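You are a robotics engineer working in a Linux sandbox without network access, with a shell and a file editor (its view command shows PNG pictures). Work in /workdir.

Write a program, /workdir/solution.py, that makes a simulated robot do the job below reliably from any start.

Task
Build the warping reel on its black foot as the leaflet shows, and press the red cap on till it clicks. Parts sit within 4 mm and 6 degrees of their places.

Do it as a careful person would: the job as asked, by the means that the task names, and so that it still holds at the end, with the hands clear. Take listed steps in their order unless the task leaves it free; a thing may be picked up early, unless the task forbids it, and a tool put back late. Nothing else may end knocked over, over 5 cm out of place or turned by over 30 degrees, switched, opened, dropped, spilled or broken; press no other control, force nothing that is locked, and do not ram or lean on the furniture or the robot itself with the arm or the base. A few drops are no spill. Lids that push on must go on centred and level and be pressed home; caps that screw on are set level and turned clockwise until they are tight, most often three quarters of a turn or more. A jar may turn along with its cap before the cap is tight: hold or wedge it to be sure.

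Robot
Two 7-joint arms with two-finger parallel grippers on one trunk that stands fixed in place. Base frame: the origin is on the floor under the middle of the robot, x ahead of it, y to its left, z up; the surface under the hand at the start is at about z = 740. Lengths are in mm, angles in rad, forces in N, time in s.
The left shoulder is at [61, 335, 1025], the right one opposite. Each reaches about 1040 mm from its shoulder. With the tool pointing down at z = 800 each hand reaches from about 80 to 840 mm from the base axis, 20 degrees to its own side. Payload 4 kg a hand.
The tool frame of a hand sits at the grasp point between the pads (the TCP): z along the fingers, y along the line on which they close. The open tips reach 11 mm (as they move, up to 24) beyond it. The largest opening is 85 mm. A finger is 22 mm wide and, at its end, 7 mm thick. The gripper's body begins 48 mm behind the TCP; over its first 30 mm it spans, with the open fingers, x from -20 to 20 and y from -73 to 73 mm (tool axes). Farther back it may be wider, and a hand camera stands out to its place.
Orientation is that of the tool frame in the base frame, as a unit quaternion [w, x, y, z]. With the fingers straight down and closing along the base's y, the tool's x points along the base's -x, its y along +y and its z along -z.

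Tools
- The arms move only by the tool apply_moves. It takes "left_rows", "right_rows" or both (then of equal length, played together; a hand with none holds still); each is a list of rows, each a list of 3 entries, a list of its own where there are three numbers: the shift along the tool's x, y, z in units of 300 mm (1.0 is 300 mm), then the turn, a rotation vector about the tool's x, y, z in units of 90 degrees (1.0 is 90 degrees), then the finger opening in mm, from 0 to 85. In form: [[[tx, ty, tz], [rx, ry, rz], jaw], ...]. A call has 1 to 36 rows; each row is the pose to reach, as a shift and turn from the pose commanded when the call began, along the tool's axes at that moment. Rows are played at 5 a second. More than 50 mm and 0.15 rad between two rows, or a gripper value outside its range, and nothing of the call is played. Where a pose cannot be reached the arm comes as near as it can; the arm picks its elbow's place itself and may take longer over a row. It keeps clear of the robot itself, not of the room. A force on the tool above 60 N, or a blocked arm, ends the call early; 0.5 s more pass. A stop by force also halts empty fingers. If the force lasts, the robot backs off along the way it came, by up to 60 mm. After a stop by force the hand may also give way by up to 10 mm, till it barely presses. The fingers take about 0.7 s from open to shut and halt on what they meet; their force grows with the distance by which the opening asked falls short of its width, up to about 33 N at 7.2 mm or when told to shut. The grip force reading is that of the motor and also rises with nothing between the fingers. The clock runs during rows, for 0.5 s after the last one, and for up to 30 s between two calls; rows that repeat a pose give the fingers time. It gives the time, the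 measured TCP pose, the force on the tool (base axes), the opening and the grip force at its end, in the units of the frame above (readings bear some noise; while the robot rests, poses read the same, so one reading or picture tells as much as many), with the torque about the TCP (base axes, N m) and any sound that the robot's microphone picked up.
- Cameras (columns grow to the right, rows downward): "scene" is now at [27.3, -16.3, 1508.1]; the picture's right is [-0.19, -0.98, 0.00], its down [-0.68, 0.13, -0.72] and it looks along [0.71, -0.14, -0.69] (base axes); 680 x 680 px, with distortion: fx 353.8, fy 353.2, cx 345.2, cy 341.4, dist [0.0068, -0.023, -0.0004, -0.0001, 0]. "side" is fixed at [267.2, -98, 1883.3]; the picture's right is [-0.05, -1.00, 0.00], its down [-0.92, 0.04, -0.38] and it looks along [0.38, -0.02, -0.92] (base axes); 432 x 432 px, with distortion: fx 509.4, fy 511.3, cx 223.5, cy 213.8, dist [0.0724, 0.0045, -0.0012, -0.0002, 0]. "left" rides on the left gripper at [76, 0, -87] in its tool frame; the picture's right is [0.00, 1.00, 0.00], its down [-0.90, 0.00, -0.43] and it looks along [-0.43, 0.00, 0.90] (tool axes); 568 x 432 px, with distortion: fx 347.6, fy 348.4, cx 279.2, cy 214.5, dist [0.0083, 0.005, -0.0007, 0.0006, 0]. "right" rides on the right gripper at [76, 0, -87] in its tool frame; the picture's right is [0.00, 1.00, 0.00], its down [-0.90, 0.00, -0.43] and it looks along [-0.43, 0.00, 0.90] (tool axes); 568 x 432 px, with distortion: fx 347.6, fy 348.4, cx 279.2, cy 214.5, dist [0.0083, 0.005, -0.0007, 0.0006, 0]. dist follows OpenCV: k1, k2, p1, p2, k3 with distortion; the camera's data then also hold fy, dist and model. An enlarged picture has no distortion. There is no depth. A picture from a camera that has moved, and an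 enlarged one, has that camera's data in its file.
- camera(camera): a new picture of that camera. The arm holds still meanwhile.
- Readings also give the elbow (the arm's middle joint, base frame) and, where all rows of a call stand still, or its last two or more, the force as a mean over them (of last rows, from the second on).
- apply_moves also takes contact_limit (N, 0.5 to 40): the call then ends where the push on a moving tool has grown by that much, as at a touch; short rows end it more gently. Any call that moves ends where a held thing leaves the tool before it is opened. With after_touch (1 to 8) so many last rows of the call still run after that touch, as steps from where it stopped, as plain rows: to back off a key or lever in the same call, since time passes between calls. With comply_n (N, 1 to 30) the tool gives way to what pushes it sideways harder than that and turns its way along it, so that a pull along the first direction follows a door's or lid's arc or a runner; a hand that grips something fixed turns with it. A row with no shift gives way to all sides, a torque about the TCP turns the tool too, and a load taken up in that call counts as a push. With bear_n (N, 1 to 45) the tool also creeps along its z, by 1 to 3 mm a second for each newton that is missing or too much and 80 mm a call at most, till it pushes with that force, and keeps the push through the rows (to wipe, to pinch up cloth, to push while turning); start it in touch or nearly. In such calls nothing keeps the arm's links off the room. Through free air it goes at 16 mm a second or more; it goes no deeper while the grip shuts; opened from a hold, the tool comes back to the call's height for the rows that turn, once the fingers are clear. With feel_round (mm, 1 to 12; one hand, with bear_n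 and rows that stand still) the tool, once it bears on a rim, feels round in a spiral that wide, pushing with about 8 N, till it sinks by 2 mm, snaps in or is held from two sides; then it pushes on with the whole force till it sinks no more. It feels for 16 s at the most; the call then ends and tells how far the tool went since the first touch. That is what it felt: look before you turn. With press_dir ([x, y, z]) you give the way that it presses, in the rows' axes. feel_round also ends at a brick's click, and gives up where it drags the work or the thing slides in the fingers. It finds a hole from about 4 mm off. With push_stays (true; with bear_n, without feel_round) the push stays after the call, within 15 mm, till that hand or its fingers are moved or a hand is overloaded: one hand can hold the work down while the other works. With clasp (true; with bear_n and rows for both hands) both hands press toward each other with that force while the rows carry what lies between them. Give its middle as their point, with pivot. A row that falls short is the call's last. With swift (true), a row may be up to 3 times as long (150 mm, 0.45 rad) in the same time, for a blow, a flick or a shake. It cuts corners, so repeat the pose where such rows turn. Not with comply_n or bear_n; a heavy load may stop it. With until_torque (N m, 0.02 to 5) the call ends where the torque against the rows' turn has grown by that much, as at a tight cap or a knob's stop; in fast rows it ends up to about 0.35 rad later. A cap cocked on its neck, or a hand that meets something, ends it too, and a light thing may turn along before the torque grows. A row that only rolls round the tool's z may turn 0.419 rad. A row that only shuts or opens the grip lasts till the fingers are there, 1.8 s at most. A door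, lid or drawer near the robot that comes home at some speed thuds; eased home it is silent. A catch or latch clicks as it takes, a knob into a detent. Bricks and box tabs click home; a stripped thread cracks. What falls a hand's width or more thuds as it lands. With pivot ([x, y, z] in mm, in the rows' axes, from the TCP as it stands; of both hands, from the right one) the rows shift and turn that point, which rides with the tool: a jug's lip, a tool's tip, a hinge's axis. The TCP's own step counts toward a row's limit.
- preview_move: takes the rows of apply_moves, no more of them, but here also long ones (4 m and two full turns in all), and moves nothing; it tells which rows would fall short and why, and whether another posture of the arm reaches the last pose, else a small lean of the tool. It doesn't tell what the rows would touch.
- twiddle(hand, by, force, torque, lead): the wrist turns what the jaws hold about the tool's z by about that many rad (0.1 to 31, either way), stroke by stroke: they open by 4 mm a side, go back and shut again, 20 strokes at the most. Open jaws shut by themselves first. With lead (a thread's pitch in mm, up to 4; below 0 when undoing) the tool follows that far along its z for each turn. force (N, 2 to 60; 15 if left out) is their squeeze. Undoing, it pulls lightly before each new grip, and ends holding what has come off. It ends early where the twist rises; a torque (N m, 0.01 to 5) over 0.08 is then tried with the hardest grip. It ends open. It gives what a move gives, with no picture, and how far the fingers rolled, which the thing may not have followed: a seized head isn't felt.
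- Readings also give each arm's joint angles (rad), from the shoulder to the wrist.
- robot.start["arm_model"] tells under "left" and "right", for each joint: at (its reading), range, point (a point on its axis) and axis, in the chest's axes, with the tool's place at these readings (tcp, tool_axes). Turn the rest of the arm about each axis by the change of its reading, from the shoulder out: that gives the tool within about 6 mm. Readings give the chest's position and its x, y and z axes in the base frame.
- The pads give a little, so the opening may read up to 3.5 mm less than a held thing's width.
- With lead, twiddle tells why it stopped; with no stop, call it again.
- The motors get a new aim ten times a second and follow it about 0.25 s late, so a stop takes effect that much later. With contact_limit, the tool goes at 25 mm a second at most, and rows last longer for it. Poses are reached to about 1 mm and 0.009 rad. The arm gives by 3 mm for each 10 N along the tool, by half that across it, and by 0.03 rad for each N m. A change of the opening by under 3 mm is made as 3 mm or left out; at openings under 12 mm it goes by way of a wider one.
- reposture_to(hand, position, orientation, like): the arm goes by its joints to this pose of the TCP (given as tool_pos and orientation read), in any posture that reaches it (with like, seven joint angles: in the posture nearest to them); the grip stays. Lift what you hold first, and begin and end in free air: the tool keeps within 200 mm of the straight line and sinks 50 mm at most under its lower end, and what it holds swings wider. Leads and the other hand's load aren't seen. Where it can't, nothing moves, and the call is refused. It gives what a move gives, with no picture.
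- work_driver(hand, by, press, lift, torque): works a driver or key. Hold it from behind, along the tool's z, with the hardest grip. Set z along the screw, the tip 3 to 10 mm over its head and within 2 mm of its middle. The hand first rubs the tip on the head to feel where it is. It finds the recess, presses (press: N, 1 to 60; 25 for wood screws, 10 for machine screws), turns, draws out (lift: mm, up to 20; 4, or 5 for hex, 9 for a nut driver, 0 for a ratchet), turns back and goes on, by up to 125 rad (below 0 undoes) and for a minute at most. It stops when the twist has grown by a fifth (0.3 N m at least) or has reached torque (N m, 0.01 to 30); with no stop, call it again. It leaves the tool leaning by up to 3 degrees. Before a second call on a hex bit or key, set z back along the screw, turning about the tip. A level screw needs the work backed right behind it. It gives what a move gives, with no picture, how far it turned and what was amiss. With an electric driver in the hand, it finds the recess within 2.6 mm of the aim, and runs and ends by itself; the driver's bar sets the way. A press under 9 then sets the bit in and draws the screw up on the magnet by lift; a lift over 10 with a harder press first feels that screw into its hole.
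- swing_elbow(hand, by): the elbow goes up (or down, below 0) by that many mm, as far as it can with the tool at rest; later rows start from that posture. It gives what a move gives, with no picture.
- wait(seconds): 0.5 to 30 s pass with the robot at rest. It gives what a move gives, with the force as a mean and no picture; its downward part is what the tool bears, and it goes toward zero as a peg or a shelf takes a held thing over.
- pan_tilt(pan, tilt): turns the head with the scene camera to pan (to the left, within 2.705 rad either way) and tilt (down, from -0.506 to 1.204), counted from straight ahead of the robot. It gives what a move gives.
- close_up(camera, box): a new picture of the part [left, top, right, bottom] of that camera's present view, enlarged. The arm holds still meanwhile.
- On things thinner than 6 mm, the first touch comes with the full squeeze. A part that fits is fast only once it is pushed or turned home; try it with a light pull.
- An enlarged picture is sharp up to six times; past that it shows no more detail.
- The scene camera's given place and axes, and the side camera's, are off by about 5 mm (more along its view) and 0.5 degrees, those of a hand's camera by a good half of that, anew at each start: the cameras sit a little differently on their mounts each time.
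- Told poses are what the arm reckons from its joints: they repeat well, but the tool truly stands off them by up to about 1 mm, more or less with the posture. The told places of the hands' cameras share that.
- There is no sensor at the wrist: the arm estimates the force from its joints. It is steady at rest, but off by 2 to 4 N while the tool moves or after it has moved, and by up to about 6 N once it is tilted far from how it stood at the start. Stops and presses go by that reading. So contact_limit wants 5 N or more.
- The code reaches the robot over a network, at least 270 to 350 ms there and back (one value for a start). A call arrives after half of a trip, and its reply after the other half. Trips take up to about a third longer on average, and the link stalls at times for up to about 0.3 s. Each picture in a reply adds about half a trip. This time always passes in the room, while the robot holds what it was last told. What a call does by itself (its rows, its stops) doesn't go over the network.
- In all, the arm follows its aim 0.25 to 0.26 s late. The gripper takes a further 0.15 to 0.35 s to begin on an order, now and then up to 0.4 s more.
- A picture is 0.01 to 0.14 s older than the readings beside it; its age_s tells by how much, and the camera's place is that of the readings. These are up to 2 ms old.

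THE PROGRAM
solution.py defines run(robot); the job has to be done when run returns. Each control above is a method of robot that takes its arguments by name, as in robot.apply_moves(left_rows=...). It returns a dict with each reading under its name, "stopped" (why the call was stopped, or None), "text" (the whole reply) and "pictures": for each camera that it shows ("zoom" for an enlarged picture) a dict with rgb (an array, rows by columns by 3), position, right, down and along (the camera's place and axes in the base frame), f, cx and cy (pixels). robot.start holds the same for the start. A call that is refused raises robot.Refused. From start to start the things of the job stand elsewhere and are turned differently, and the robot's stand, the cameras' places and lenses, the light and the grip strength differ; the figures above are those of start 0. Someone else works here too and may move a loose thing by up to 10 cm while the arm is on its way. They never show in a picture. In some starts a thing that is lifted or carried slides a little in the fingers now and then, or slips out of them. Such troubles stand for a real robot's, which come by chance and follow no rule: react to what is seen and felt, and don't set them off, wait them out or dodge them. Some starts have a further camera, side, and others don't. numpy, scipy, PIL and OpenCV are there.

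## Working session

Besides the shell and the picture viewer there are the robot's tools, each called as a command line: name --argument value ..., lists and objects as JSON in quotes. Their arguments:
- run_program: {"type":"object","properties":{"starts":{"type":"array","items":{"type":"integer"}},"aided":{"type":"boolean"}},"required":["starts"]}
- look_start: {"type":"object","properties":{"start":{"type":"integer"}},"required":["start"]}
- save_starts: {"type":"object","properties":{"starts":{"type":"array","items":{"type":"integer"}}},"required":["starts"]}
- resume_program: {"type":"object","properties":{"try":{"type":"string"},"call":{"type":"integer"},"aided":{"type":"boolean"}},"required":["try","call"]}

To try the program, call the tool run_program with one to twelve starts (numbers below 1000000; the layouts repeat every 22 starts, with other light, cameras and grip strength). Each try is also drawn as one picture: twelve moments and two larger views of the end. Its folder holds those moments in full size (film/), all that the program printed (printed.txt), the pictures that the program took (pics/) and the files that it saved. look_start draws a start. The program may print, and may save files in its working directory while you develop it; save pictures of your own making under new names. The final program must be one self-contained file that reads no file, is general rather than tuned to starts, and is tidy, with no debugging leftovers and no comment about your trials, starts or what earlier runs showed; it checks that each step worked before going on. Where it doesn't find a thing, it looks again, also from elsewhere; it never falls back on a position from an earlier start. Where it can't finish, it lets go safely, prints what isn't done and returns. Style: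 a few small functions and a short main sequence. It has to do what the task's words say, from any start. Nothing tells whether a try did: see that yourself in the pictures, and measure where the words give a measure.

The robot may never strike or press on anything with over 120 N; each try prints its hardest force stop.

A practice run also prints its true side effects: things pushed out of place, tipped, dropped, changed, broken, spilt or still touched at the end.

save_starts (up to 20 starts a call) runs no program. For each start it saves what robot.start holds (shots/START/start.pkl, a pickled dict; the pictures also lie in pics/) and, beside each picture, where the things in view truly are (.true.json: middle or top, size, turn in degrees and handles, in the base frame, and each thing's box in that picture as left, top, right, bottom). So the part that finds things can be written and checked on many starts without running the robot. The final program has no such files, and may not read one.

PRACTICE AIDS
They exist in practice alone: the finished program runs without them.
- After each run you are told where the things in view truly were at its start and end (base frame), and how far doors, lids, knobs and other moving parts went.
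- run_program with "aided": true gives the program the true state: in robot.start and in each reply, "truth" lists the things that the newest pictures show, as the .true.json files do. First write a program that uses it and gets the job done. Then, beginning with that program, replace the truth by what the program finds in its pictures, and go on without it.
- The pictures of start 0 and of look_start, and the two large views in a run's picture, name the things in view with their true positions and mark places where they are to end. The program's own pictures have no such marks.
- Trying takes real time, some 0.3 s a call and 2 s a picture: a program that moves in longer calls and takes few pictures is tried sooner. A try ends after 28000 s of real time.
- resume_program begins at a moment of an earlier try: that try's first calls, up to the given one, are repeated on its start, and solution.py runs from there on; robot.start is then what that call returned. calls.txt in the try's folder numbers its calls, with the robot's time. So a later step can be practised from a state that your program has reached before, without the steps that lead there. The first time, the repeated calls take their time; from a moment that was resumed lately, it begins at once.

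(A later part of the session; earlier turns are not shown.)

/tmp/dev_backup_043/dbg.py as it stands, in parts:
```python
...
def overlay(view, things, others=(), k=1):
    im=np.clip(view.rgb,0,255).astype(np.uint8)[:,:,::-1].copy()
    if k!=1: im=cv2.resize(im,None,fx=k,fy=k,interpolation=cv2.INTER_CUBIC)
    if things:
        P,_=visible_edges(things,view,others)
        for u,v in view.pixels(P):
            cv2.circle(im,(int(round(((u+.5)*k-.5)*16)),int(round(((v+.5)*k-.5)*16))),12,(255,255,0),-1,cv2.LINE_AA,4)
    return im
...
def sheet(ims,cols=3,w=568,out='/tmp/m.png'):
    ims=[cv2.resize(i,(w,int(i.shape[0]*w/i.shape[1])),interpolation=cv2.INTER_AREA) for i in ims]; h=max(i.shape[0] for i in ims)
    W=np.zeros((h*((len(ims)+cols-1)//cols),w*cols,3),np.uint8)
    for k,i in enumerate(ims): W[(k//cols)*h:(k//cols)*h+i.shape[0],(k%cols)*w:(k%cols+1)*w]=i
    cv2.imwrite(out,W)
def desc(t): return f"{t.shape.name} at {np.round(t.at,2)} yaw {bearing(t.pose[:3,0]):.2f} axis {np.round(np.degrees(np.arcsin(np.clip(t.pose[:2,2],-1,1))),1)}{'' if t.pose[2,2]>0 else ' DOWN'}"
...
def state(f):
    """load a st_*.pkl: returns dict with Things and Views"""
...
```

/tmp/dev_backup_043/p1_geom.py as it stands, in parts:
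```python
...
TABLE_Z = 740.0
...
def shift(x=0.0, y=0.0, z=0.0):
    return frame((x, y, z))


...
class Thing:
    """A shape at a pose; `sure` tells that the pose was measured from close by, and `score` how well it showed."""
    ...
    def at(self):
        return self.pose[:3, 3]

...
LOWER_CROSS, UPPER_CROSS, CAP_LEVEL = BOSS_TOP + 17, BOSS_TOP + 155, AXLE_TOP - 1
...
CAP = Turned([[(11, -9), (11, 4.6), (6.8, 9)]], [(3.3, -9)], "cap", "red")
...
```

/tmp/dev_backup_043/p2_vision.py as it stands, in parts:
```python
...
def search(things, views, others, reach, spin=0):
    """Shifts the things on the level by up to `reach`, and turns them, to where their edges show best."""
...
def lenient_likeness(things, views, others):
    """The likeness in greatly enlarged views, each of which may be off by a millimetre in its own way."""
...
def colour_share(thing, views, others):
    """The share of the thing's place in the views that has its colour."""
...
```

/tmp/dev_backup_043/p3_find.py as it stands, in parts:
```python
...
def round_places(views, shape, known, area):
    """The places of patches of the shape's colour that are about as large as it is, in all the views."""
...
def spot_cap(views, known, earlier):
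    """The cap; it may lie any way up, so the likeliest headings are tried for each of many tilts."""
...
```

run_program --starts '[287,3,12,8]'

```text
start 287: the program ran to its end; ended at 1990 s after 810 calls; force stops 0; side effects: none; picture: runs/044_start287/film.png
truly, at the start (base frame, mm): reel foot middle [621.0, -50.0, 841.0], turned -62.0 degrees; cross arm middle [605.0, 145.0, 755.0], turned 5.0 degrees; cross arm middle [600.0, 200.0, 755.0], turned 5.0 degrees; cross arm middle [595.0, 256.0, 755.0], turned 5.0 degrees; cross arm middle [590.0, 312.0, 755.0], turned 5.0 degrees; reel stave middle [632.0, -290.0, 824.0], turned -94.0 degrees; reel stave middle [628.0, -350.0, 824.0], turned -94.0 degrees; reel stave middle [690.0, -294.0, 824.0], turned -94.0 degrees; reel stave middle [686.0, -354.0, 824.0], turned -94.0 degrees; white bearing ring middle [514.0, -403.0, 748.0], turned -29.0 degrees; red end cap middle [567.0, -339.0, 755.0], turned 73.0 degrees; stave rack middle [620.0, -320.0, 752.0], turned -94.0 degrees; arm board middle [597.0, 228.0, 743.0], turned -85.0 degrees; blue towel middle [540.0, 516.0, 766.0], its own corners [[484.0, 430.0, 749.0], [517.0, 485.0, 741.0], [575.0, 600.0, 741.0], [480.0, 480.0, 754.0]], 16% lying open
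truly, at the end (base frame, mm): reel foot middle [621.0, -50.0, 841.0], turned -62.0 degrees; cross arm middle [621.0, -50.0, 783.0], turned -68.0 degrees; cross arm middle [621.0, -50.0, 783.0], turned 22.0 degrees; cross arm middle [621.0, -49.0, 921.0], turned -68.0 degrees; cross arm middle [621.0, -50.0, 921.0], turned 22.0 degrees; reel stave middle [664.0, -156.0, 852.0], turned -79.0 degrees; reel stave middle [728.0, -7.0, 852.0], turned -58.0 degrees; reel stave middle [577.0, 57.0, 852.0], turned -80.0 degrees; reel stave middle [514.0, -92.0, 852.0], turned -92.0 degrees; white bearing ring middle [621.0, -50.0, 770.0], turned -63.0 degrees; red end cap middle [621.0, -50.0, 942.0], turned 107.0 degrees; blue towel middle [540.0, 516.0, 766.0], its own corners [[484.0, 430.0, 749.0], [517.0, 485.0, 741.0], [575.0, 600.0, 741.0], [480.0, 480.0, 754.0]], 16% lying open; arm board middle [597.0, 228.0, 743.0], turned -85.0 degrees; stave rack middle [620.0, -320.0, 752.0], turned -94.0 degrees
truly, parts that move: left window handle turns from 0 (shut) to 90 (open) degrees: 0 at the start, 0 to 0 on the way, 0 at the end
taken
there is no cap that can be taken
[1874s #762]    fit follow_foot foot [621.4, -49.8, 740.0] yaw 0.0 lean [-0.0, -0.0] True 0.6
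[1874s #762] scan 1 cross arm 
[1874s #762]    CPU find_rack 2.3
[1874s #762] scan 1 bearing ring 
[1874s #762] scan 1 cap 
[1874s #762] scan 1 stave 
[1874s #762]       rack [622.6, -321.7, 740.0] yaw -3.2 lean [-0.0, 0.0] False 0.85
[1886s #766]    fit inspect rack [622.6, -321.7, 740.0] yaw -3.2 lean [-0.0, 0.0] False 0.0
[1886s #766] scan 2 cap sure
[1891s #768]    fit follow_foot foot [621.6, -49.8, 740.0] yaw -0.0 lean [-0.0, -0.0] True 0.58
[1891s #768]    upright? True 1 [ 666. -157.] 0.81 lean [-4.  1.] 0.72 glint [1.07]
[1891s #768]    upright? True 1 [577.  57.] 0.81 lean [-1.2 -0. ] 0.81 glint [1.14]
[1891s #768]    upright? True 1 [728.  -6.] 0.78 lean [ 4.2 -0.1] 0.79 glint [1.02]
[1891s #768]    upright? True 1 [514. -94.] 0.79 lean [-2.9  0.6] 0.78 glint [1.06]
[1891s #769]    fit follow_foot foot [621.4, -49.8, 740.0] yaw 0.0 lean [-0.0, -0.0] True 0.6
[1891s #769] scan 1 cross arm 
[1891s #769]    CPU find_rack 2.4
[1891s #769] scan 1 bearing ring 
[1891s #769] scan 1 cap 
[1891s #769] scan 1 stave 
[1891s #769]       rack [622.6, -321.7, 740.0] yaw -3.2 lean [-0.0, 0.0] False 0.85
[1905s #773]    fit inspect rack [620.7, -320.6, 740.0] yaw -3.5 lean [0.0, -0.0] True 0.78
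[1905s #773] scan 2 cap 
[1916s #777]    fit inspect rack [620.2, -320.8, 740.0] yaw -3.6 lean [0.0, 0.0] True 0.85
[1916s #777] scan 2 cap 
[1925s #781]    fit inspect rack [621.6, -319.7, 740.0] yaw -3.7 lean [0.0, 0.0] True 0.8
[1925s #781] scan 2 cap 
[1932s #785]    fit inspect rack [621.2, -319.3, 740.0] yaw -3.6 lean [0.0, 0.0] True 0.87
[1932s #785] scan 2 cap 
[1942s #789]    fit inspect rack [620.0, -321.5, 740.0] yaw -3.5 lean [0.0, 0.0] True 0.8
[1942s #789] scan 2 cap 
[1951s #793]    fit inspect rack [620.1, -320.4, 740.0] yaw -3.5 lean [0.0, 0.0] True 0.79
[1951s #793] scan 2 cap 
[1962s #798]    fit inspect rack [620.1, -320.4, 740.0] yaw -3.5 lean [0.0, 0.0] False 0.0
[1962s #798] scan 2 cap 
[1972s #802]    fit inspect rack [620.1, -320.4, 740.0] yaw -3.5 lean [0.0, 0.0] False 0.0
[1972s #802] scan 2 cap 
[1981s #806]    fit inspect rack [620.1, -320.4, 740.0] yaw -3.5 lean [0.0, 0.0] False 0.0
[1981s #806] scan 2 cap 
[1989s #810]    fit inspect rack [620.1, -320.4, 740.0] yaw -3.5 lean [0.0, 0.0] False 0.0
[1989s #810] scan 2 cap 
[1989s #810] TROUBLE there is no cap that can be taken
[1989s #810] END wall 3363 cpu 313

start 3: the program ran to its end; ended at 1684 s after 699 calls; force stops 0; side effects: none; picture: runs/044_start3/film.png
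truly, at the start (base frame, mm): reel foot middle [695.0, -2.0, 841.0], turned -66.0 degrees; cross arm middle [711.0, 151.0, 755.0], turned -4.0 degrees; cross arm middle [715.0, 206.0, 755.0], turned -4.0 degrees; cross arm middle [719.0, 262.0, 755.0], turned -4.0 degrees; cross arm middle [723.0, 318.0, 755.0], turned -4.0 degrees; reel stave middle [710.0, -280.0, 824.0], turned -90.0 degrees; reel stave middle [710.0, -340.0, 824.0], turned -90.0 degrees; reel stave middle [768.0, -280.0, 824.0], turned -90.0 degrees; reel stave middle [768.0, -340.0, 824.0], turned -90.0 degrees; white bearing ring middle [645.0, -241.0, 750.0], turned -104.0 degrees; red end cap middle [631.0, -397.0, 754.0], turned 151.0 degrees; arm board middle [717.0, 234.0, 743.0], turned -94.0 degrees; stave rack middle [700.0, -310.0, 752.0], turned -90.0 degrees; blue towel middle [640.0, 517.0, 766.0], its own corners [[584.0, 430.0, 749.0], [617.0, 485.0, 741.0], [675.0, 600.0, 741.0], [580.0, 480.0, 754.0]], 16% lying open
truly, at the end (base frame, mm): reel foot middle [695.0, -2.0, 841.0], turned -66.0 degrees; cross arm middle [695.0, -2.0, 783.0], turned -75.0 degrees; cross arm middle [695.0, -2.0, 783.0], turned 14.0 degrees; cross arm middle [695.0, -2.0, 921.0], turned -75.0 degrees; cross arm middle [695.0, -2.0, 921.0], turned 14.0 degrees; reel stave middle [724.0, -113.0, 852.0], turned -92.0 degrees; reel stave middle [807.0, 26.0, 852.0], turned -65.0 degrees; reel stave middle [666.0, 109.0, 852.0], turned -69.0 degrees; reel stave middle [584.0, -30.0, 852.0], turned -42.0 degrees; white bearing ring middle [695.0, -2.0, 770.0], turned -56.0 degrees; red end cap middle [695.0, -2.0, 942.0], turned -75.0 degrees; blue towel middle [640.0, 517.0, 766.0], its own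 corners [[584.0, 430.0, 749.0], [617.0, 485.0, 741.0], [675.0, 600.0, 741.0], [580.0, 480.0, 754.0]], 16% lying open; arm board middle [717.0, 234.0, 743.0], turned -94.0 degrees
-308.2, 740.0] yaw 0.2 lean [-0.0, 0.0] False 0.0
[1575s #653] scan 2 cap 
[1575s #653] TROUBLE there is no cap that can be taken
there is no cap that can be taken
[1579s #655]    fit follow_foot foot [694.6, -3.9, 740.0] yaw 0.0 lean [-0.0, 0.0] True 0.54
[1579s #655] scan 1 cross arm 
[1579s #655]    CPU find_rack 2.2
[1579s #655] scan 1 bearing ring 
[1579s #655] scan 1 cap 
[1579s #655] scan 1 stave 
[1579s #655]       rack [698.0, -308.5, 740.0] yaw -0.5 lean [0.0, -0.0] False 0.82
[1591s #659]    fit inspect rack [698.0, -308.5, 740.0] yaw -0.5 lean [0.0, -0.0] False 0.0
[1591s #659] scan 2 cap sure
[1597s #661]    fit follow_foot foot [695.4, -2.9, 740.0] yaw 0.0 lean [0.0, 0.0] True 0.5
[1597s #661]    upright? True 1 [ 724. -115.] 0.79 lean [-4.6  0.9] 0.65 glint [1.08]
[1597s #661]    upright? True 1 [667. 109.] 0.76 lean [-3.2 -0.7] 0.75 glint [1.13]
[1597s #661]    upright? True 1 [807.  23.] 0.78 lean [-1.6 -0. ] 0.76 glint [1.14]
[1597s #661]    upright? True 1 [583. -30.] 0.82 lean [-2.9  0.3] 0.81 glint [1.12]
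[1597s #662]    fit follow_foot foot [694.8, -3.8, 740.0] yaw 0.0 lean [-0.0, 0.0] True 0.54
[1597s #662] scan 1 cross arm 
[1597s #662]    CPU find_rack 2.3
[1597s #662] scan 1 bearing ring 
[1597s #662] scan 1 cap 
[1597s #662] scan 1 stave 
[1597s #662]       rack [697.9, -308.4, 740.0] yaw -0.4 lean [0.0, -0.0] False 0.82
[1610s #666]    fit inspect rack [700.3, -309.6, 740.0] yaw 0.2 lean [-0.0, -0.0] True 0.82
[1610s #666] scan 2 cap 
[1621s #670]    fit inspect rack [700.3, -309.8, 740.0] yaw 0.2 lean [0.0, -0.0] True 0.86
[1621s #670] scan 2 cap 
[1630s #674]    fit inspect rack [700.9, -310.1, 740.0] yaw 0.2 lean [0.0, -0.0] True 0.88
[1630s #674] scan 2 cap 
[1640s #678]    fit inspect rack [699.3, -309.8, 740.0] yaw 0.2 lean [0.0, -0.0] True 0.78
[1640s #678] scan 2 cap 
[1648s #682]    fit inspect rack [699.6, -308.5, 740.0] yaw 0.0 lean [0.0, 0.0] True 0.82
[1648s #682] scan 2 cap 
[1658s #687]    fit inspect rack [699.6, -308.5, 740.0] yaw 0.0 lean [0.0, 0.0] False 0.0
[1658s #687] scan 2 cap 
[1667s #691]    fit inspect rack [699.6, -308.5, 740.0] yaw 0.0 lean [0.0, 0.0] False 0.0
[1667s #691] scan 2 cap 
[1676s #695]    fit inspect rack [699.6, -308.5, 740.0] yaw 0.0 lean [0.0, 0.0] False 0.0
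[1676s #695] scan 2 cap 
[1683s #699]    fit inspect rack [699.6, -308.5, 740.0] yaw 0.0 lean [0.0, 0.0] False 0.0
[1683s #699] scan 2 cap 
[1683s #699] TROUBLE there is no cap that can be taken
[1683s #699] END wall 2854 cpu 263

start 12: the program ran to its end; ended at 2061 s after 775 calls; force stops 0; side effects: none; picture: runs/044_start12/film.png
truly, at the start (base frame, mm): reel foot middle [545.0, -25.0, 841.0], turned 126.0 degrees; cross arm middle [608.0, 156.0, 755.0], turned 1.0 degrees; cross arm middle [607.0, 212.0, 755.0], turned 1.0 degrees; cross arm middle [606.0, 268.0, 755.0], turned 1.0 degrees; cross arm middle [604.0, 324.0, 755.0], turned 1.0 degrees; reel stave middle [603.0, -282.0, 824.0], turned -88.0 degrees; reel stave middle [605.0, -342.0, 824.0], turned -88.0 degrees; reel stave middle [661.0, -279.0, 824.0], turned -88.0 degrees; reel stave middle [663.0, -339.0, 824.0], turned -88.0 degrees; white bearing ring middle [642.0, -400.0, 748.0], turned -129.0 degrees; red end cap middle [635.0, -214.0, 751.0], turned 163.0 degrees; stave rack middle [594.0, -312.0, 752.0], turned -88.0 degrees; arm board middle [606.0, 240.0, 743.0], turned -89.0 degrees; warping reel leaflet middle [855.0, -129.0, 873.0], turned -92.0 degrees
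truly, at the end (base frame, mm): reel foot middle [545.0, -25.0, 841.0], turned 126.0 degrees; cross arm middle [545.0, -25.0, 783.0], turned -84.0 degrees; cross arm middle [544.0, -25.0, 783.0], turned 5.0 degrees; cross arm middle [545.0, -26.0, 921.0], turned -85.0 degrees; cross arm middle [544.0, -25.0, 921.0], turned 5.0 degrees; reel stave middle [555.0, -139.0, 852.0], turned -71.0 degrees; reel stave middle [430.0, -36.0, 852.0], turned -69.0 degrees; reel stave middle [534.0, 89.0, 852.0], turned -49.0 degrees; reel stave middle [659.0, -14.0, 852.0], turned -49.0 degrees; white bearing ring middle [545.0, -25.0, 770.0], turned 166.0 degrees; red end cap middle [545.0, -25.0, 942.0], turned 90.0 degrees; blue towel middle [540.0, 516.0, 766.0], its own corners [[484.0, 430.0, 749.0], [517.0, 485.0, 741.0], [575.0, 600.0, 741.0], [480.0, 480.0, 754.0]], 16% lying open; arm board middle [606.0, 240.0, 743.0], turned -89.0 degrees; stave rack middle [594.0, -312.0, 752.0], turned -88.0 degrees
truly, parts that move: left window handle turns from 0 (shut) to 90 (open) degrees: 0 at the start, 0 to 0 on the way, 0 at the end
 lean [0.0, -0.0] False 0.84
[1929s #726]    fit inspect rack [597.3, -312.1, 740.0] yaw 3.1 lean [0.0, -0.0] False 0.0
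[1929s #726] scan 2 cap sure
[1929s #726]       cap [723.3, -33.9, 751.0] yaw 0.0 lean [0.0, 0.0] False 0.03
[1936s #728]    fit follow_foot foot [545.0, -25.7, 740.0] yaw -0.0 lean [0.0, 0.0] True 0.54
[1936s #728]    upright? True 1 [ 558. -141.] 0.76 lean [-3.8  1. ] 0.71 glint [1.11]
[1936s #728]    upright? True 1 [532.  87.] 0.8 lean [-3.3 -0.5] 0.67 glint [1.1]
[1936s #728]    upright? True 1 [660. -13.] 0.5 lean [ 8.4 -0.2] 0.47 glint [1.22]
[1936s #728]    upright? True 1 [430. -38.] 0.83 lean [-1.6  0.3] 0.84 glint [1.07]
[1948s #732]    fit inspect rack [597.3, -312.1, 740.0] yaw 3.1 lean [0.0, -0.0] False 0.0
[1948s #732] scan 2 cap sure
[1948s #732]    CPU scan 5.4
[1961s #734]    fit follow_foot foot [545.0, -28.4, 740.0] yaw 0.0 lean [-0.0, -0.0] True 0.57
[1961s #734] scan 1 cross arm 
[1961s #734]    CPU find_rack 2.5
[1961s #734] scan 1 bearing ring 
[1961s #734] scan 1 cap 
[1961s #734]       cap [723.9, -34.1, 751.0] yaw 0.0 lean [0.0, 0.0] False 0.0
[1961s #734] scan 1 stave 
[1961s #734]       rack [597.2, -312.2, 740.0] yaw 3.0 lean [0.0, -0.0] False 0.84
[1975s #738]    fit inspect rack [597.2, -312.2, 740.0] yaw 3.0 lean [0.0, -0.0] False 0.0
[1975s #738] scan 2 cap sure
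[1975s #738]    CPU scan 5.7
[1989s #742]    fit inspect rack [594.3, -313.1, 740.0] yaw 2.6 lean [-0.0, 0.0] True 0.81
[1989s #742] scan 2 cap 
[1997s #746]    fit inspect rack [593.9, -312.3, 740.0] yaw 2.6 lean [-0.0, 0.0] True 0.84
[1997s #746] scan 2 cap 
[2005s #750]    fit inspect rack [594.8, -312.9, 740.0] yaw 2.7 lean [-0.0, -0.0] True 0.76
[2005s #750] scan 2 cap 
[2015s #754]    fit inspect rack [593.3, -312.8, 740.0] yaw 2.7 lean [-0.0, -0.0] True 0.82
[2015s #754] scan 2 cap 
[2024s #758]    fit inspect rack [593.9, -311.6, 740.0] yaw 2.6 lean [-0.0, 0.0] True 0.83
[2024s #758] scan 2 cap 
[2036s #763]    fit inspect rack [593.9, -311.6, 740.0] yaw 2.6 lean [-0.0, 0.0] False 0.0
[2036s #763] scan 2 cap 
[2043s #767]    fit inspect rack [593.9, -311.6, 740.0] yaw 2.6 lean [-0.0, 0.0] False 0.0
[2043s #767] scan 2 cap 
[2052s #771]    fit inspect rack [593.9, -311.6, 740.0] yaw 2.6 lean [-0.0, 0.0] False 0.0
[2052s #771] scan 2 cap 
[2060s #775]    fit inspect rack [593.9, -311.6, 740.0] yaw 2.6 lean [-0.0, 0.0] False 0.0
[2060s #775] scan 2 cap 
[2060s #775] TROUBLE there is no cap that can be taken
[2060s #775] END wall 3434 cpu 378

start 8: the program ran to its end; ended at 2005 s after 800 calls; force stops 0; side effects: none; picture: runs/044_start8/film.png
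truly, at the start (base frame, mm): reel foot middle [688.0, 30.0, 841.0], turned -12.0 degrees; cross arm middle [657.0, 250.0, 755.0], turned 1.0 degrees; cross arm middle [656.0, 306.0, 755.0], turned 1.0 degrees; cross arm middle [655.0, 362.0, 755.0], turned 1.0 degrees; cross arm middle [654.0, 418.0, 755.0], turned 1.0 degrees; reel stave middle [677.0, -211.0, 824.0], turned -79.0 degrees; reel stave middle [689.0, -270.0, 824.0], turned -79.0 degrees; reel stave middle [734.0, -200.0, 824.0], turned -79.0 degrees; reel stave middle [746.0, -259.0, 824.0], turned -79.0 degrees; white bearing ring middle [622.0, -214.0, 750.0], turned -172.0 degrees; red end cap middle [536.0, -241.0, 749.0], turned -90.0 degrees; arm board middle [656.0, 334.0, 743.0], turned -89.0 degrees; blue towel middle [590.0, 616.0, 766.0], its own corners [[534.0, 530.0, 749.0], [567.0, 585.0, 741.0], [625.0, 700.0, 741.0], [530.0, 580.0, 754.0]], 16% lying open
truly, at the end (base frame, mm): reel foot middle [688.0, 30.0, 841.0], turned -12.0 degrees; cross arm middle [689.0, 30.0, 783.0], turned -53.0 degrees; cross arm middle [689.0, 30.0, 783.0], turned 37.0 degrees; cross arm middle [688.0, 30.0, 921.0], turned -53.0 degrees; cross arm middle [688.0, 31.0, 921.0], turned 37.0 degrees; reel stave middle [619.0, 121.0, 852.0], turned -48.0 degrees; reel stave middle [597.0, -39.0, 852.0], turned -71.0 degrees; reel stave middle [758.0, -61.0, 852.0], turned -88.0 degrees; reel stave middle [780.0, 100.0, 852.0], turned -49.0 degrees; white bearing ring middle [688.0, 30.0, 770.0], turned -137.0 degrees; red end cap middle [688.0, 31.0, 942.0], turned -63.0 degrees; blue towel middle [590.0, 616.0, 766.0], its own corners [[534.0, 530.0, 749.0], [567.0, 585.0, 741.0], [625.0, 700.0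, 741.0], [530.0, 580.0, 754.0]], 16% lying open; arm board middle [656.0, 334.0, 743.0], turned -89.0 degrees
truly, parts that move: left window handle turns from 0 (shut) to 90 (open) degrees: 0 at the start, 0 to 0 on the way, 0 at the end
5 lean [-0.0, -0.0] False 0.0
[1875s #748] scan 2 cap 
[1875s #748] TROUBLE there is no cap that can be taken
there is no cap that can be taken
[1881s #751]    fit follow_foot foot [687.8, 30.2, 740.0] yaw -0.0 lean [-0.0, 0.0] True 0.63
[1881s #751] scan 1 cross arm 
[1881s #751]    CPU find_rack 1.9
[1881s #751] scan 1 bearing ring 
[1881s #751] scan 1 cap 
[1881s #751] scan 1 stave 
[1881s #751]       rack [675.0, -240.5, 740.0] yaw 11.6 lean [0.0, -0.0] False 0.83
[1892s #755]    fit inspect rack [673.7, -244.6, 740.0] yaw 11.0 lean [0.0, 0.0] True 0.9
[1892s #755] scan 2 cap sure
[1899s #757]    fit follow_foot foot [688.0, 30.5, 740.0] yaw -0.0 lean [-0.0, 0.0] True 0.54
[1899s #757]    upright? True 1 [763. -58.] 0.63 lean [-10.9   0.8] 0.48 glint [1.07]
[1899s #757]    upright? True 1 [614. 119.] 0.71 lean [8.8 1.7] 0.69 glint [1.05]
[1899s #757]    upright? True 1 [780. 102.] 0.7 lean [-1.2 -1.2] 0.72 glint [1.13]
[1899s #757]    upright? True 1 [596. -40.] 0.85 lean [-2.9  0.3] 0.84 glint [1.06]
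[1899s #758]    fit follow_foot foot [687.5, 30.3, 740.0] yaw -0.0 lean [0.0, 0.0] True 0.62
[1899s #758] scan 1 cross arm 
[1899s #758]    CPU find_rack 2.1
[1899s #758] scan 1 bearing ring 
[1899s #758] scan 1 cap 
[1899s #758] scan 1 stave 
[1899s #758]       rack [675.0, -240.6, 740.0] yaw 11.7 lean [0.0, -0.0] False 0.83
[1912s #762]    fit inspect rack [672.8, -241.9, 740.0] yaw 11.1 lean [0.0, -0.0] True 0.78
[1912s #762] scan 2 cap 
[1921s #766]    fit inspect rack [673.3, -242.7, 740.0] yaw 11.1 lean [-0.0, -0.0] True 0.87
[1921s #766] scan 2 cap 
[1940s #772]    fit inspect rack [674.9, -245.0, 740.0] yaw 11.2 lean [-0.0, -0.0] True 0.91
[1940s #772] scan 2 cap 
[1956s #778]    fit inspect rack [673.6, -242.3, 740.0] yaw 11.1 lean [-0.0, -0.0] True 0.77
[1956s #778] scan 2 cap 
[1965s #782]    fit inspect rack [673.7, -243.0, 740.0] yaw 11.2 lean [-0.0, -0.0] True 0.82
[1965s #782] scan 2 cap 
[1978s #788]    fit inspect rack [673.7, -243.0, 740.0] yaw 11.2 lean [-0.0, -0.0] False 0.0
[1978s #788] scan 2 cap 
[1988s #792]    fit inspect rack [673.7, -243.0, 740.0] yaw 11.2 lean [-0.0, -0.0] False 0.0
[1988s #792] scan 2 cap 
[1997s #796]    fit inspect rack [673.7, -243.0, 740.0] yaw 11.2 lean [-0.0, -0.0] False 0.0
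[1997s #796] scan 2 cap 
[2005s #800]    fit inspect rack [673.7, -243.0, 740.0] yaw 11.2 lean [-0.0, -0.0] False 0.0
[2005s #800] scan 2 cap 
[2005s #800] TROUBLE there is no cap that can be taken
[2005s #800] END wall 3169 cpu 302
```

```bash
cd /workdir; for s in 287 3 12 8; do echo == $s; grep "DROP\|TROUBLE\|SAVED\|   width" runs/044_start$s/printed.txt | cut -c1-130 | uniq -f2; done
```

```text
== 287
[113s #29] SAVED 0 built
[177s #56] DROP bearing ring [621.3, -49.3, 875.8] yaw -25.6 lean [0.4, 0.1]
[181s #58]    width 9.6
[184s #59] TROUBLE the bearing ring slipped out of the fingers
[185s #60] SAVED 0 built
[283s #91] DROP cross arm [621.4, -49.9, 932.5] yaw -65.0 lean [-0.1, -0.2]
[288s #93]    width 0.0
[290s #94] TROUBLE the cross arm slipped out of the fingers
[291s #95] SAVED 1 built
[410s #134] DROP cross arm [621.1, -50.3, 889.3] yaw 24.6 lean [-0.4, 0.0] DOWN
[414s #136]    width 0.0
[416s #137] TROUBLE the cross arm slipped out of the fingers
[418s #138] SAVED 2 built
[491s #166] SAVED 3 built
[530s #188] DROP stave [665.1, -156.7, 859.4] yaw 2.4 lean [0.1, 0.1]
[534s #190]    width 17.7
[536s #191] TROUBLE the stave slipped out of the fingers
[537s #192] SAVED 3 built
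[619s #226] SAVED 5 built
[660s #244] SAVED 6 built
[701s #266] DROP stave [514.0, -93.0, 859.7] yaw 26.7 lean [-0.2, -0.2]
[704s #268]    width 17.7
[706s #269] TROUBLE the stave slipped out of the fingers
[708s #270] SAVED 6 built
[786s #304] DROP cross arm [621.1, -50.2, 928.6] yaw -67.4 lean [-0.3, 0.1]
[790s #306]    width 26.1
[792s #307] TROUBLE the cross arm slipped out of the fingers
[794s #308] SAVED 7 built
[859s #332] TROUBLE the cross arm slipped out of the fingers
[941s #365] DROP cross arm [618.7, -51.3, 939.7] yaw 21.6 lean [0.5, 0.1] DOWN
[944s #367]    width 27.9
[946s #368] TROUBLE the cross arm slipped out of the fingers
[948s #369] SAVED 8 built
[985s #386] TROUBLE the fingers missed the cross arm
[1065s #419] SAVED 9 built
[1128s #448] DROP cap [620.5, -50.0, 949.3] yaw -144.4 lean [-0.0, 0.1]
[1131s #450]    width 21.6
[1133s #451] TROUBLE the cap slipped out of the fingers
[1134s #452] SAVED 9 built
[1253s #503] TROUBLE there is no cap that can be taken
== 3
[106s #28] SAVED 0 built
[156s #54] DROP bearing ring [695.7, -2.8, 859.9] yaw -43.5 lean [0.2, -0.2]
[160s #56]    width 9.5
[162s #57] TROUBLE the bearing ring slipped out of the fingers
[164s #58] SAVED 0 built
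[251s #87] DROP cross arm [694.8, -2.0, 802.7] yaw -74.8 lean [-0.0, 0.3]
[254s #89]    width 0.0
[256s #90] TROUBLE the cross arm slipped out of the fingers
[258s #91] SAVED 1 built
[360s #130] DROP cross arm [695.0, -0.4, 814.8] yaw 15.0 lean [-0.1, 0.0] DOWN
[364s #132]    width 0.0
[366s #133] TROUBLE the cross arm slipped out of the fingers
[368s #134] SAVED 2 built
[444s #166] DROP stave [725.0, -115.4, 867.8] yaw 12.8 lean [-0.0, 0.2]
[448s #168]    width 17.5
[450s #169] TROUBLE the stave slipped out of the fingers
[451s #170] SAVED 3 built
[530s #204] SAVED 5 built
[566s #220] SAVED 6 built
[596s #233] DROP stave [584.6, -33.2, 858.3] yaw 35.5 lean [0.1, 0.1]
[600s #235]    width 17.5
[602s #236] TROUBLE the stave slipped out of the fingers
[603s #237] SAVED 6 built
[682s #273] DROP cross arm [695.0, -1.4, 946.7] yaw -75.2 lean [-0.5, 0.0]
[686s #275]    width 0.0
[688s #276] TROUBLE the cross arm slipped out of the fingers
[689s #277] SAVED 7 built
[777s #310] DROP cross arm [695.9, -0.1, 931.2] yaw 14.7 lean [0.4, 0.1] DOWN
[781s #312]    width 25.8
[783s #313] TROUBLE the cross arm slipped out of the fingers
[784s #314] SAVED 8 built
[863s #347] SAVED 9 built
[925s #370] DROP cap [695.1, -3.1, 948.9] yaw 16.1 lean [-0.1, -0.2]
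[928s #372]    width 18.2
[930s #373] TROUBLE the cap slipped out of the fingers
[931s #374] SAVED 9 built
[1039s #421] TROUBLE there is no cap that can be taken
== 12
[112s #29] SAVED 0 built
[160s #48] DROP bearing ring [544.8, -26.1, 905.0] yaw 118.9 lean [0.1, 0.0]
[165s #50]    width 9.4
[167s #51] TROUBLE the bearing ring slipped out of the fingers
[168s #52] SAVED 0 built
[279s #88] DROP cross arm [545.3, -23.7, 859.2] yaw -80.2 lean [0.2, 0.1]
[283s #90]    width 0.0
[285s #91] TROUBLE the cross arm slipped out of the fingers
[286s #92] SAVED 1 built
[411s #129] DROP cross arm [544.2, -24.9, 802.1] yaw 5.3 lean [0.1, 0.2] DOWN
[415s #131]    width 26.2
[417s #132] TROUBLE the cross arm slipped out of the fingers
[418s #133] SAVED 2 built
[489s #159] SAVED 3 built
[528s #181] DROP stave [555.8, -140.6, 869.2] yaw 17.5 lean [-0.0, -0.2]
[532s #183]    width 17.8
[533s #184] TROUBLE the stave slipped out of the fingers
[535s #185] SAVED 3 built
[627s #221] SAVED 5 built
[669s #243] SAVED 6 built
[721s #269] DROP stave [429.4, -36.4, 873.3] yaw 15.7 lean [-0.0, -0.3]
[726s #271]    width 17.8
[727s #272] TROUBLE the stave slipped out of the fingers
[729s #273] SAVED 6 built
[802s #303] DROP cross arm [545.8, -23.3, 953.2] yaw -84.6 lean [0.0, 0.3]
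[806s #305]    width 0.0
[808s #306] TROUBLE the cross arm slipped out of the fingers
[809s #307] SAVED 7 built
[898s #337] DROP cross arm [544.2, -24.5, 955.0] yaw 5.9 lean [-0.1, -0.3] DOWN
[902s #339]    width 0.0
[904s #340] TROUBLE the cross arm slipped out of the fingers
[905s #341] SAVED 8 built
[990s #374] DROP cap [545.4, -25.5, 955.2] yaw 74.9 lean [0.0, -0.2]
[994s #376]    width 18.9
[996s #377] TROUBLE the cap slipped out of the fingers
[997s #378] SAVED 9 built
[1156s #436] TROUBLE there is no cap that can be taken
== 8
[96s #28] SAVED 0 built
[154s #53] DROP bearing ring [687.5, 31.6, 850.3] yaw -138.3 lean [0.0, 0.1]
[159s #55]    width 10.1
[161s #56] TROUBLE the bearing ring slipped out of the fingers
[162s #57] SAVED 0 built
[258s #90] DROP cross arm [689.6, 29.7, 863.5] yaw -49.8 lean [-0.1, 0.1]
[262s #92]    width 0.0
[264s #93] TROUBLE the cross arm slipped out of the fingers
[265s #94] SAVED 1 built
[371s #128] DROP cross arm [688.5, 28.9, 835.5] yaw 38.9 lean [-0.2, 0.2] DOWN
[375s #130]    width 0.0
[377s #131] TROUBLE the cross arm slipped out of the fingers
[378s #132] SAVED 2 built
[449s #158] SAVED 3 built
[497s #183] DROP stave [760.2, -58.8, 862.9] yaw 15.4 lean [0.3, -0.4]
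[501s #185]    width 17.6
[503s #186] TROUBLE the stave slipped out of the fingers
[504s #187] SAVED 3 built
[602s #224] SAVED 5 built
[646s #245] SAVED 6 built
[686s #267] DROP stave [597.4, -41.2, 866.2] yaw 30.7 lean [-0.1, 0.3]
[690s #269]    width 18.0
[691s #270] TROUBLE the stave slipped out of the fingers
[693s #271] SAVED 6 built
[769s #303] DROP cross arm [689.0, 30.3, 928.8] yaw -51.6 lean [0.1, 0.2]
[773s #305]    width 25.9
[775s #306] TROUBLE the cross arm slipped out of the fingers
[776s #307] SAVED 7 built
[876s #342] DROP cross arm [690.0, 29.7, 930.9] yaw 37.4 lean [-0.1, 0.0] DOWN
[880s #344]    width 25.9
[882s #345] TROUBLE the cross arm slipped out of the fingers
[884s #346] SAVED 8 built
[973s #382] TROUBLE the cross arm doesn't go home
[1011s #399] SAVED 9 built
[1070s #422] DROP cap [687.2, 31.2, 955.2] yaw 28.7 lean [0.1, -0.1]
[1074s #424]    width 0.0
[1076s #425] TROUBLE the cap slipped out of the fingers
[1078s #426] SAVED 9 built
[1218s #481] TROUBLE there is no cap that can be taken
```

```bash
cd /workdir && n=$(grep -n "DROP cap" runs/044_start3/printed.txt | cut -d: -f1); sed -n "$((n-6)),$((n+50))p" runs/044_start3/printed.txt | cut -c1-160; cat dev/dbg.py dev/mkstate.py
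```

```text
[919s #366]    travel right [0.94, 0.94] 2 0.94 now 1.3 [0.731, 0.74, 0.572, 1.108, -0.503, 1.056, 0.351]
[919s #368] held cap [678.0, -14.1, 966.4] yaw 16.3 lean [-2.0, 0.9] moved [1.8 0.3 1.1] [-1.  -2.  -0.1] 0.67
[919s #368]    fit follow_foot foot [695.4, -2.8, 740.0] yaw -0.0 lean [0.0, -0.0] True 0.82
[919s #368]    fit measure_seat x [695.2, -2.9, 740.1] yaw 0.0 lean [0.0, -0.0] True 0.87
[919s #368] seat [695.2  -2.9 941. ] at [670.8, -17.5, 984.5] head 30 tilt 20 [0.731, 0.74, 0.572, 1.108, -0.503, 1.056, 0.351]
[923s #369] over: off [ 0.2  0.2 18.2]
[925s #370] DROP cap [695.1, -3.1, 948.9] yaw 16.1 lean [-0.1, -0.2]
[928s #372]    width 18.2
[930s #373] TROUBLE the cap slipped out of the fingers
[930s #373] lowered: None off None [3.5, -2.2, 1.7]
[931s #374] SAVED 9 built
the cap slipped out of the fingers
[941s #377]    fit follow_foot foot [694.7, -4.4, 740.0] yaw 0.0 lean [-0.0, 0.0] True 0.53
[941s #377] scan 1 cross arm 
[941s #377]    CPU find_rack 2.0
[941s #377] scan 1 bearing ring 
[941s #377] scan 1 cap 
[941s #377] scan 1 stave 
[941s #377]       rack [697.8, -308.6, 740.0] yaw -0.5 lean [0.0, -0.0] False 0.82
[952s #381]    fit inspect rack [697.8, -308.6, 740.0] yaw -0.5 lean [0.0, -0.0] False 0.0
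[952s #381] scan 2 cap sure
[958s #383]    fit follow_foot foot [695.5, -2.9, 740.0] yaw 0.0 lean [0.0, 0.0] True 0.51
[958s #383]    upright? True 1 [ 724. -115.] 0.78 lean [-4.2  0.9] 0.68 glint [1.08]
[958s #383]    upright? True 1 [667. 109.] 0.74 lean [-1.6 -0.5] 0.75 glint [1.11]
[958s #383]    upright? True 1 [807.  23.] 0.76 lean [-2.2 -0.1] 0.73 glint [1.14]
[958s #383]    upright? True 1 [583. -30.] 0.82 lean [-3.2  0.3] 0.81 glint [1.12]
[958s #384]    fit follow_foot foot [694.8, -3.8, 740.0] yaw 0.0 lean [-0.0, 0.0] True 0.52
[958s #384] scan 1 cross arm 
[958s #384]    CPU find_rack 1.9
[958s #384] scan 1 bearing ring 
[958s #384] scan 1 cap 
[958s #384] scan 1 stave 
[958s #384]       rack [697.9, -308.5, 740.0] yaw -0.4 lean [0.0, -0.0] False 0.82
[970s #388]    fit inspect rack [700.0, -310.4, 740.0] yaw 0.2 lean [-0.0, -0.0] True 0.83
[970s #388] scan 2 cap 
[979s #392]    fit inspect rack [700.2, -309.3, 740.0] yaw 0.1 lean [-0.0, -0.0] True 0.88
[979s #392] scan 2 cap 
[985s #396]    fit inspect rack [702.7, -307.8, 740.0] yaw 1.3 lean [-0.0, -0.0] True 0.88
[985s #396] scan 2 cap 
[995s #400]    fit inspect rack [699.1, -309.2, 740.0] yaw 0.2 lean [-0.0, 0.0] True 0.82
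[995s #400] scan 2 cap 
[1002s #404]    fit inspect rack [699.7, -308.3, 740.0] yaw 0.2 lean [-0.0, 0.0] True 0.85
[1002s #404] scan 2 cap 
[1014s #409]    fit inspect rack [699.7, -308.3, 740.0] yaw 0.2 lean [-0.0, 0.0] False 0.0
[1014s #409] scan 2 cap 
[1023s #413]    fit inspect rack [699.7, -308.3, 740.0] yaw 0.2 lean [-0.0, 0.0] False 0.0
[1023s #413] scan 2 cap 
[1031s #417]    fit inspect rack [699.7, -308.3, 740.0] yaw 0.2 lean [-0.0, 0.0] False 0.0
[1031s #417] scan 2 cap 
[1039s #421]    fit inspect rack [699.7, -308.3, 740.0] yaw 0.2 lean [-0.0, 0.0] False 0.0
[1039s #421] scan 2 cap 
[1039s #421] TROUBLE there is no cap that can be taken
there is no cap that can be taken
[1043s #423]    fit follow_foot foot [694.7, -3.8, 740.0] yaw 0.0 lean [-0.0, 0.0] True 0.54
[1043s #423] scan 1 cross arm 
[1043s #423]    CPU find_rack 1.9
[1043s #423] scan 1 bearing ring 
# dev helpers: exec'd on top of the solution's namespace
import json, glob
def load(f, corr=np.eye(4), opening=None):
    d=json.load(open(f.replace('.png','.json'))); d={k:(np.array(v) if isinstance(v,list) else v) for k,v in d.items()}
    d['rgb']=cv2.imread(f)[:,:,::-1].copy(); v=View(d,corr)
    if opening is not None: v.hand=hand_at(v.pose@inv(corr)@inv(CAMERA_MOUNT),opening)
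    return v
def overlay(view, things, others=(), k=1):
    im=np.clip(view.rgb,0,255).astype(np.uint8)[:,:,::-1].copy()
    if k!=1: im=cv2.resize(im,None,fx=k,fy=k,interpolation=cv2.INTER_CUBIC)
    if things:
        P,_=visible_edges(things,view,others)
        for u,v in view.pixels(P):
            cv2.circle(im,(int(round(((u+.5)*k-.5)*16)),int(round(((v+.5)*k-.5)*16))),12,(255,255,0),-1,cv2.LINE_AA,4)
    return im
def classes(view):
    im=np.zeros(view.rgb.shape,np.uint8)
    for n,c in dict(green=(0,90,0),grey=(80,80,80),tan=(110,170,200),orange=(0,120,255),red=(0,0,255),white=(255,255,255)).items(): im[view.colours[n]>0]=c
    return im
def sheet(ims,cols=3,w=568,out='/tmp/m.png'):
    ims=[cv2.resize(i,(w,int(i.shape[0]*w/i.shape[1])),interpolation=cv2.INTER_AREA) for i in ims]; h=max(i.shape[0] for i in ims)
    W=np.zeros((h*((len(ims)+cols-1)//cols),w*cols,3),np.uint8)
    for k,i in enumerate(ims): W[(k//cols)*h:(k//cols)*h+i.shape[0],(k%cols)*w:(k%cols+1)*w]=i
    cv2.imwrite(out,W)
def desc(t): return f"{t.shape.name} at {np.round(t.at,2)} yaw {bearing(t.pose[:3,0]):.2f} axis {np.round(np.degrees(np.arcsin(np.clip(t.pose[:2,2],-1,1))),1)}{'' if t.pose[2,2]>0 else ' DOWN'}"
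np.set_printoptions(precision=2,suppress=True,linewidth=170)
import pickle, os
def state(f):
    """load a st_*.pkl: returns dict with Things and Views"""
    d=pickle.load(open(f,'rb')); G=globals()
    def T(t):
        if not t: return None
        x=Thing(G[t[0]],t[1].copy()); x.sure=len(t)>2 and t[2]; return x
    views=[]
    js=sorted(glob.glob(os.path.dirname(f)+'/pics/*.json'))
    for call,corr,hand in d['views']:
        best=None
        for j in js:
            m=json.load(open(j)); e=np.abs(np.array(list(m['position'])+[m['f'],m['cx'],m['cy']])-call).sum()
            e=e+1e-6*abs(int(os.path.basename(j)[:3])-1.15*int(os.path.basename(f)[3:6]))
            if best is None or e<best[0]: best=(e,j)
        v=load(best[1].replace('.json','.png'),corr); v.file=best[1]
        if hand: v.hand=hand_at(hand[0],hand[1])
        if d['table'] is not None: v.keep_to(d['table'])
        views.append(v)
    d['views']=views
    for k in ('foot','leaflet','rack','thing'): d[k]=T(d.get(k))
    for k in ('built','loose'): d[k]=[T(t) for t in d[k]]
    d['held']={n:T(h[1]) for n,h in d['hands'].items()}
    d['fixed']=[t for t in [d['foot'],d['leaflet'],d['rack']]+d['built'] if t]
    return d
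# mkstate.py START st.pkl survey_st.pkl CALL out.z [hand rise]
exec(open('/workdir/dev/env.py').read())
import sys,zlib
n,st,sv,call,out=sys.argv[1:6]
d=pickle.load(open(st,'rb')); s=state(sv); v=s['views'][0]
start=pickle.load(open(f'/workdir/shots/{n}/start.pkl','rb'))
small=lambda p:{k:(np.zeros(v.shape,np.uint8) if k=='rgb' else v) for k,v in p.items()}
start['pictures']={k:small(p) for k,p in start['pictures'].items()}; start.pop('truth',None)
hp=sorted(glob.glob(os.path.dirname(st)+'/pics/*_scene.json')); hp=[f for f in hp if not os.path.basename(f).startswith('000')][0]
head={k:(np.array(x) if isinstance(x,list) else x) for k,x in json.load(open(hp)).items()}; head['rgb']=np.zeros((680,680,3),np.uint8)
D=dict(green=np.packbits(v.colours['green']>0),ov=(v.f,v.centre,v.pose,v.rgb.shape),start=start,head=head,hc=pickle.load(open(sv,'rb'))['views'][0][1],table=d['table'],
  **{k:d[k] for k in ('foot','leaflet','rack','built','loose')},hands={k:(None,85,h[3]) for k,h in d['hands'].items()},n=int(call))
if len(sys.argv)>6:
    D['held']=(sys.argv[6],d['thing']+(True,),float(sys.argv[7])); D['loose']=[t for t in D['loose'] if norm(t[1][:3,3]-d['thing'][1][:3,3])>10]
open(out,'wb').write(zlib.compress(pickle.dumps(D))); print(hp,len(D['built']),len(D['loose']))
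```

```bash
cd /workdir && cat dev/env.py; cat > /tmp/c1.py <<'E'
exec(open('/workdir/dev/env.py').read())
ims=[]
for s in (3,287,12,8):
    fs=sorted(glob.glob(f'runs/044_start{s}/st_*_scan_CAP.pkl'))
    log=open(f'runs/044_start{s}/printed.txt').read()
    import re
    n=int(re.search(r'#(\d+)\] DROP cap',log)[1])
    fs=[f for f in fs if int(os.path.basename(f)[3:6])>n][:2]
    for f in fs:
        d=state(f); V=d['views']; known=d['fixed']
        cap=Thing(CAP,shift(*d['foot'].at[:2],TABLE_Z+CAP_LEVEL+1))
        print(f,len(V),'places',[np.round(p) for p in round_places(V,CAP,known,420)],'likeness',round(lenient_likeness([cap],V,known),2),round(colour_share(cap,V,known),2),[desc(c) for c in spot_cap(V,known,[])])
        for v in V:
            ims.append(overlay(v,[cap],known))
sheet(ims,3,480)
E
python3 /tmp/c1.py
```

```text
import glob
for _f in sorted(glob.glob('/workdir/dev/p[0-9]_*.py'))+['/workdir/dev/dbg.py']: exec(compile(open(_f).read(),_f,'exec'))
runs/044_start3/st_377_scan_CAP.pkl 1 places [] likeness 0.48 0.98 []
runs/044_start3/st_381_scan_CAP.pkl 2 places [] likeness 0.62 1.0 []
runs/044_start287/st_455_scan_CAP.pkl 1 places [] likeness 0.64 0.95 []
runs/044_start287/st_459_scan_CAP.pkl 2 places [] likeness 0.76 1.0 []
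runs/044_start12/st_381_scan_CAP.pkl 1 places [array([724., -34., 751.])] likeness 0.6 0.97 ['cap at [723.85 -33.94 751.  ] yaw 0.00 axis [0. 0.]']
runs/044_start12/st_385_scan_CAP.pkl 2 places [] likeness 0.27 1.0 []
runs/044_start8/st_429_scan_CAP.pkl 1 places [] likeness 0.58 0.99 []
runs/044_start8/st_433_scan_CAP.pkl 2 places [] likeness 0.55 0.97 []
```

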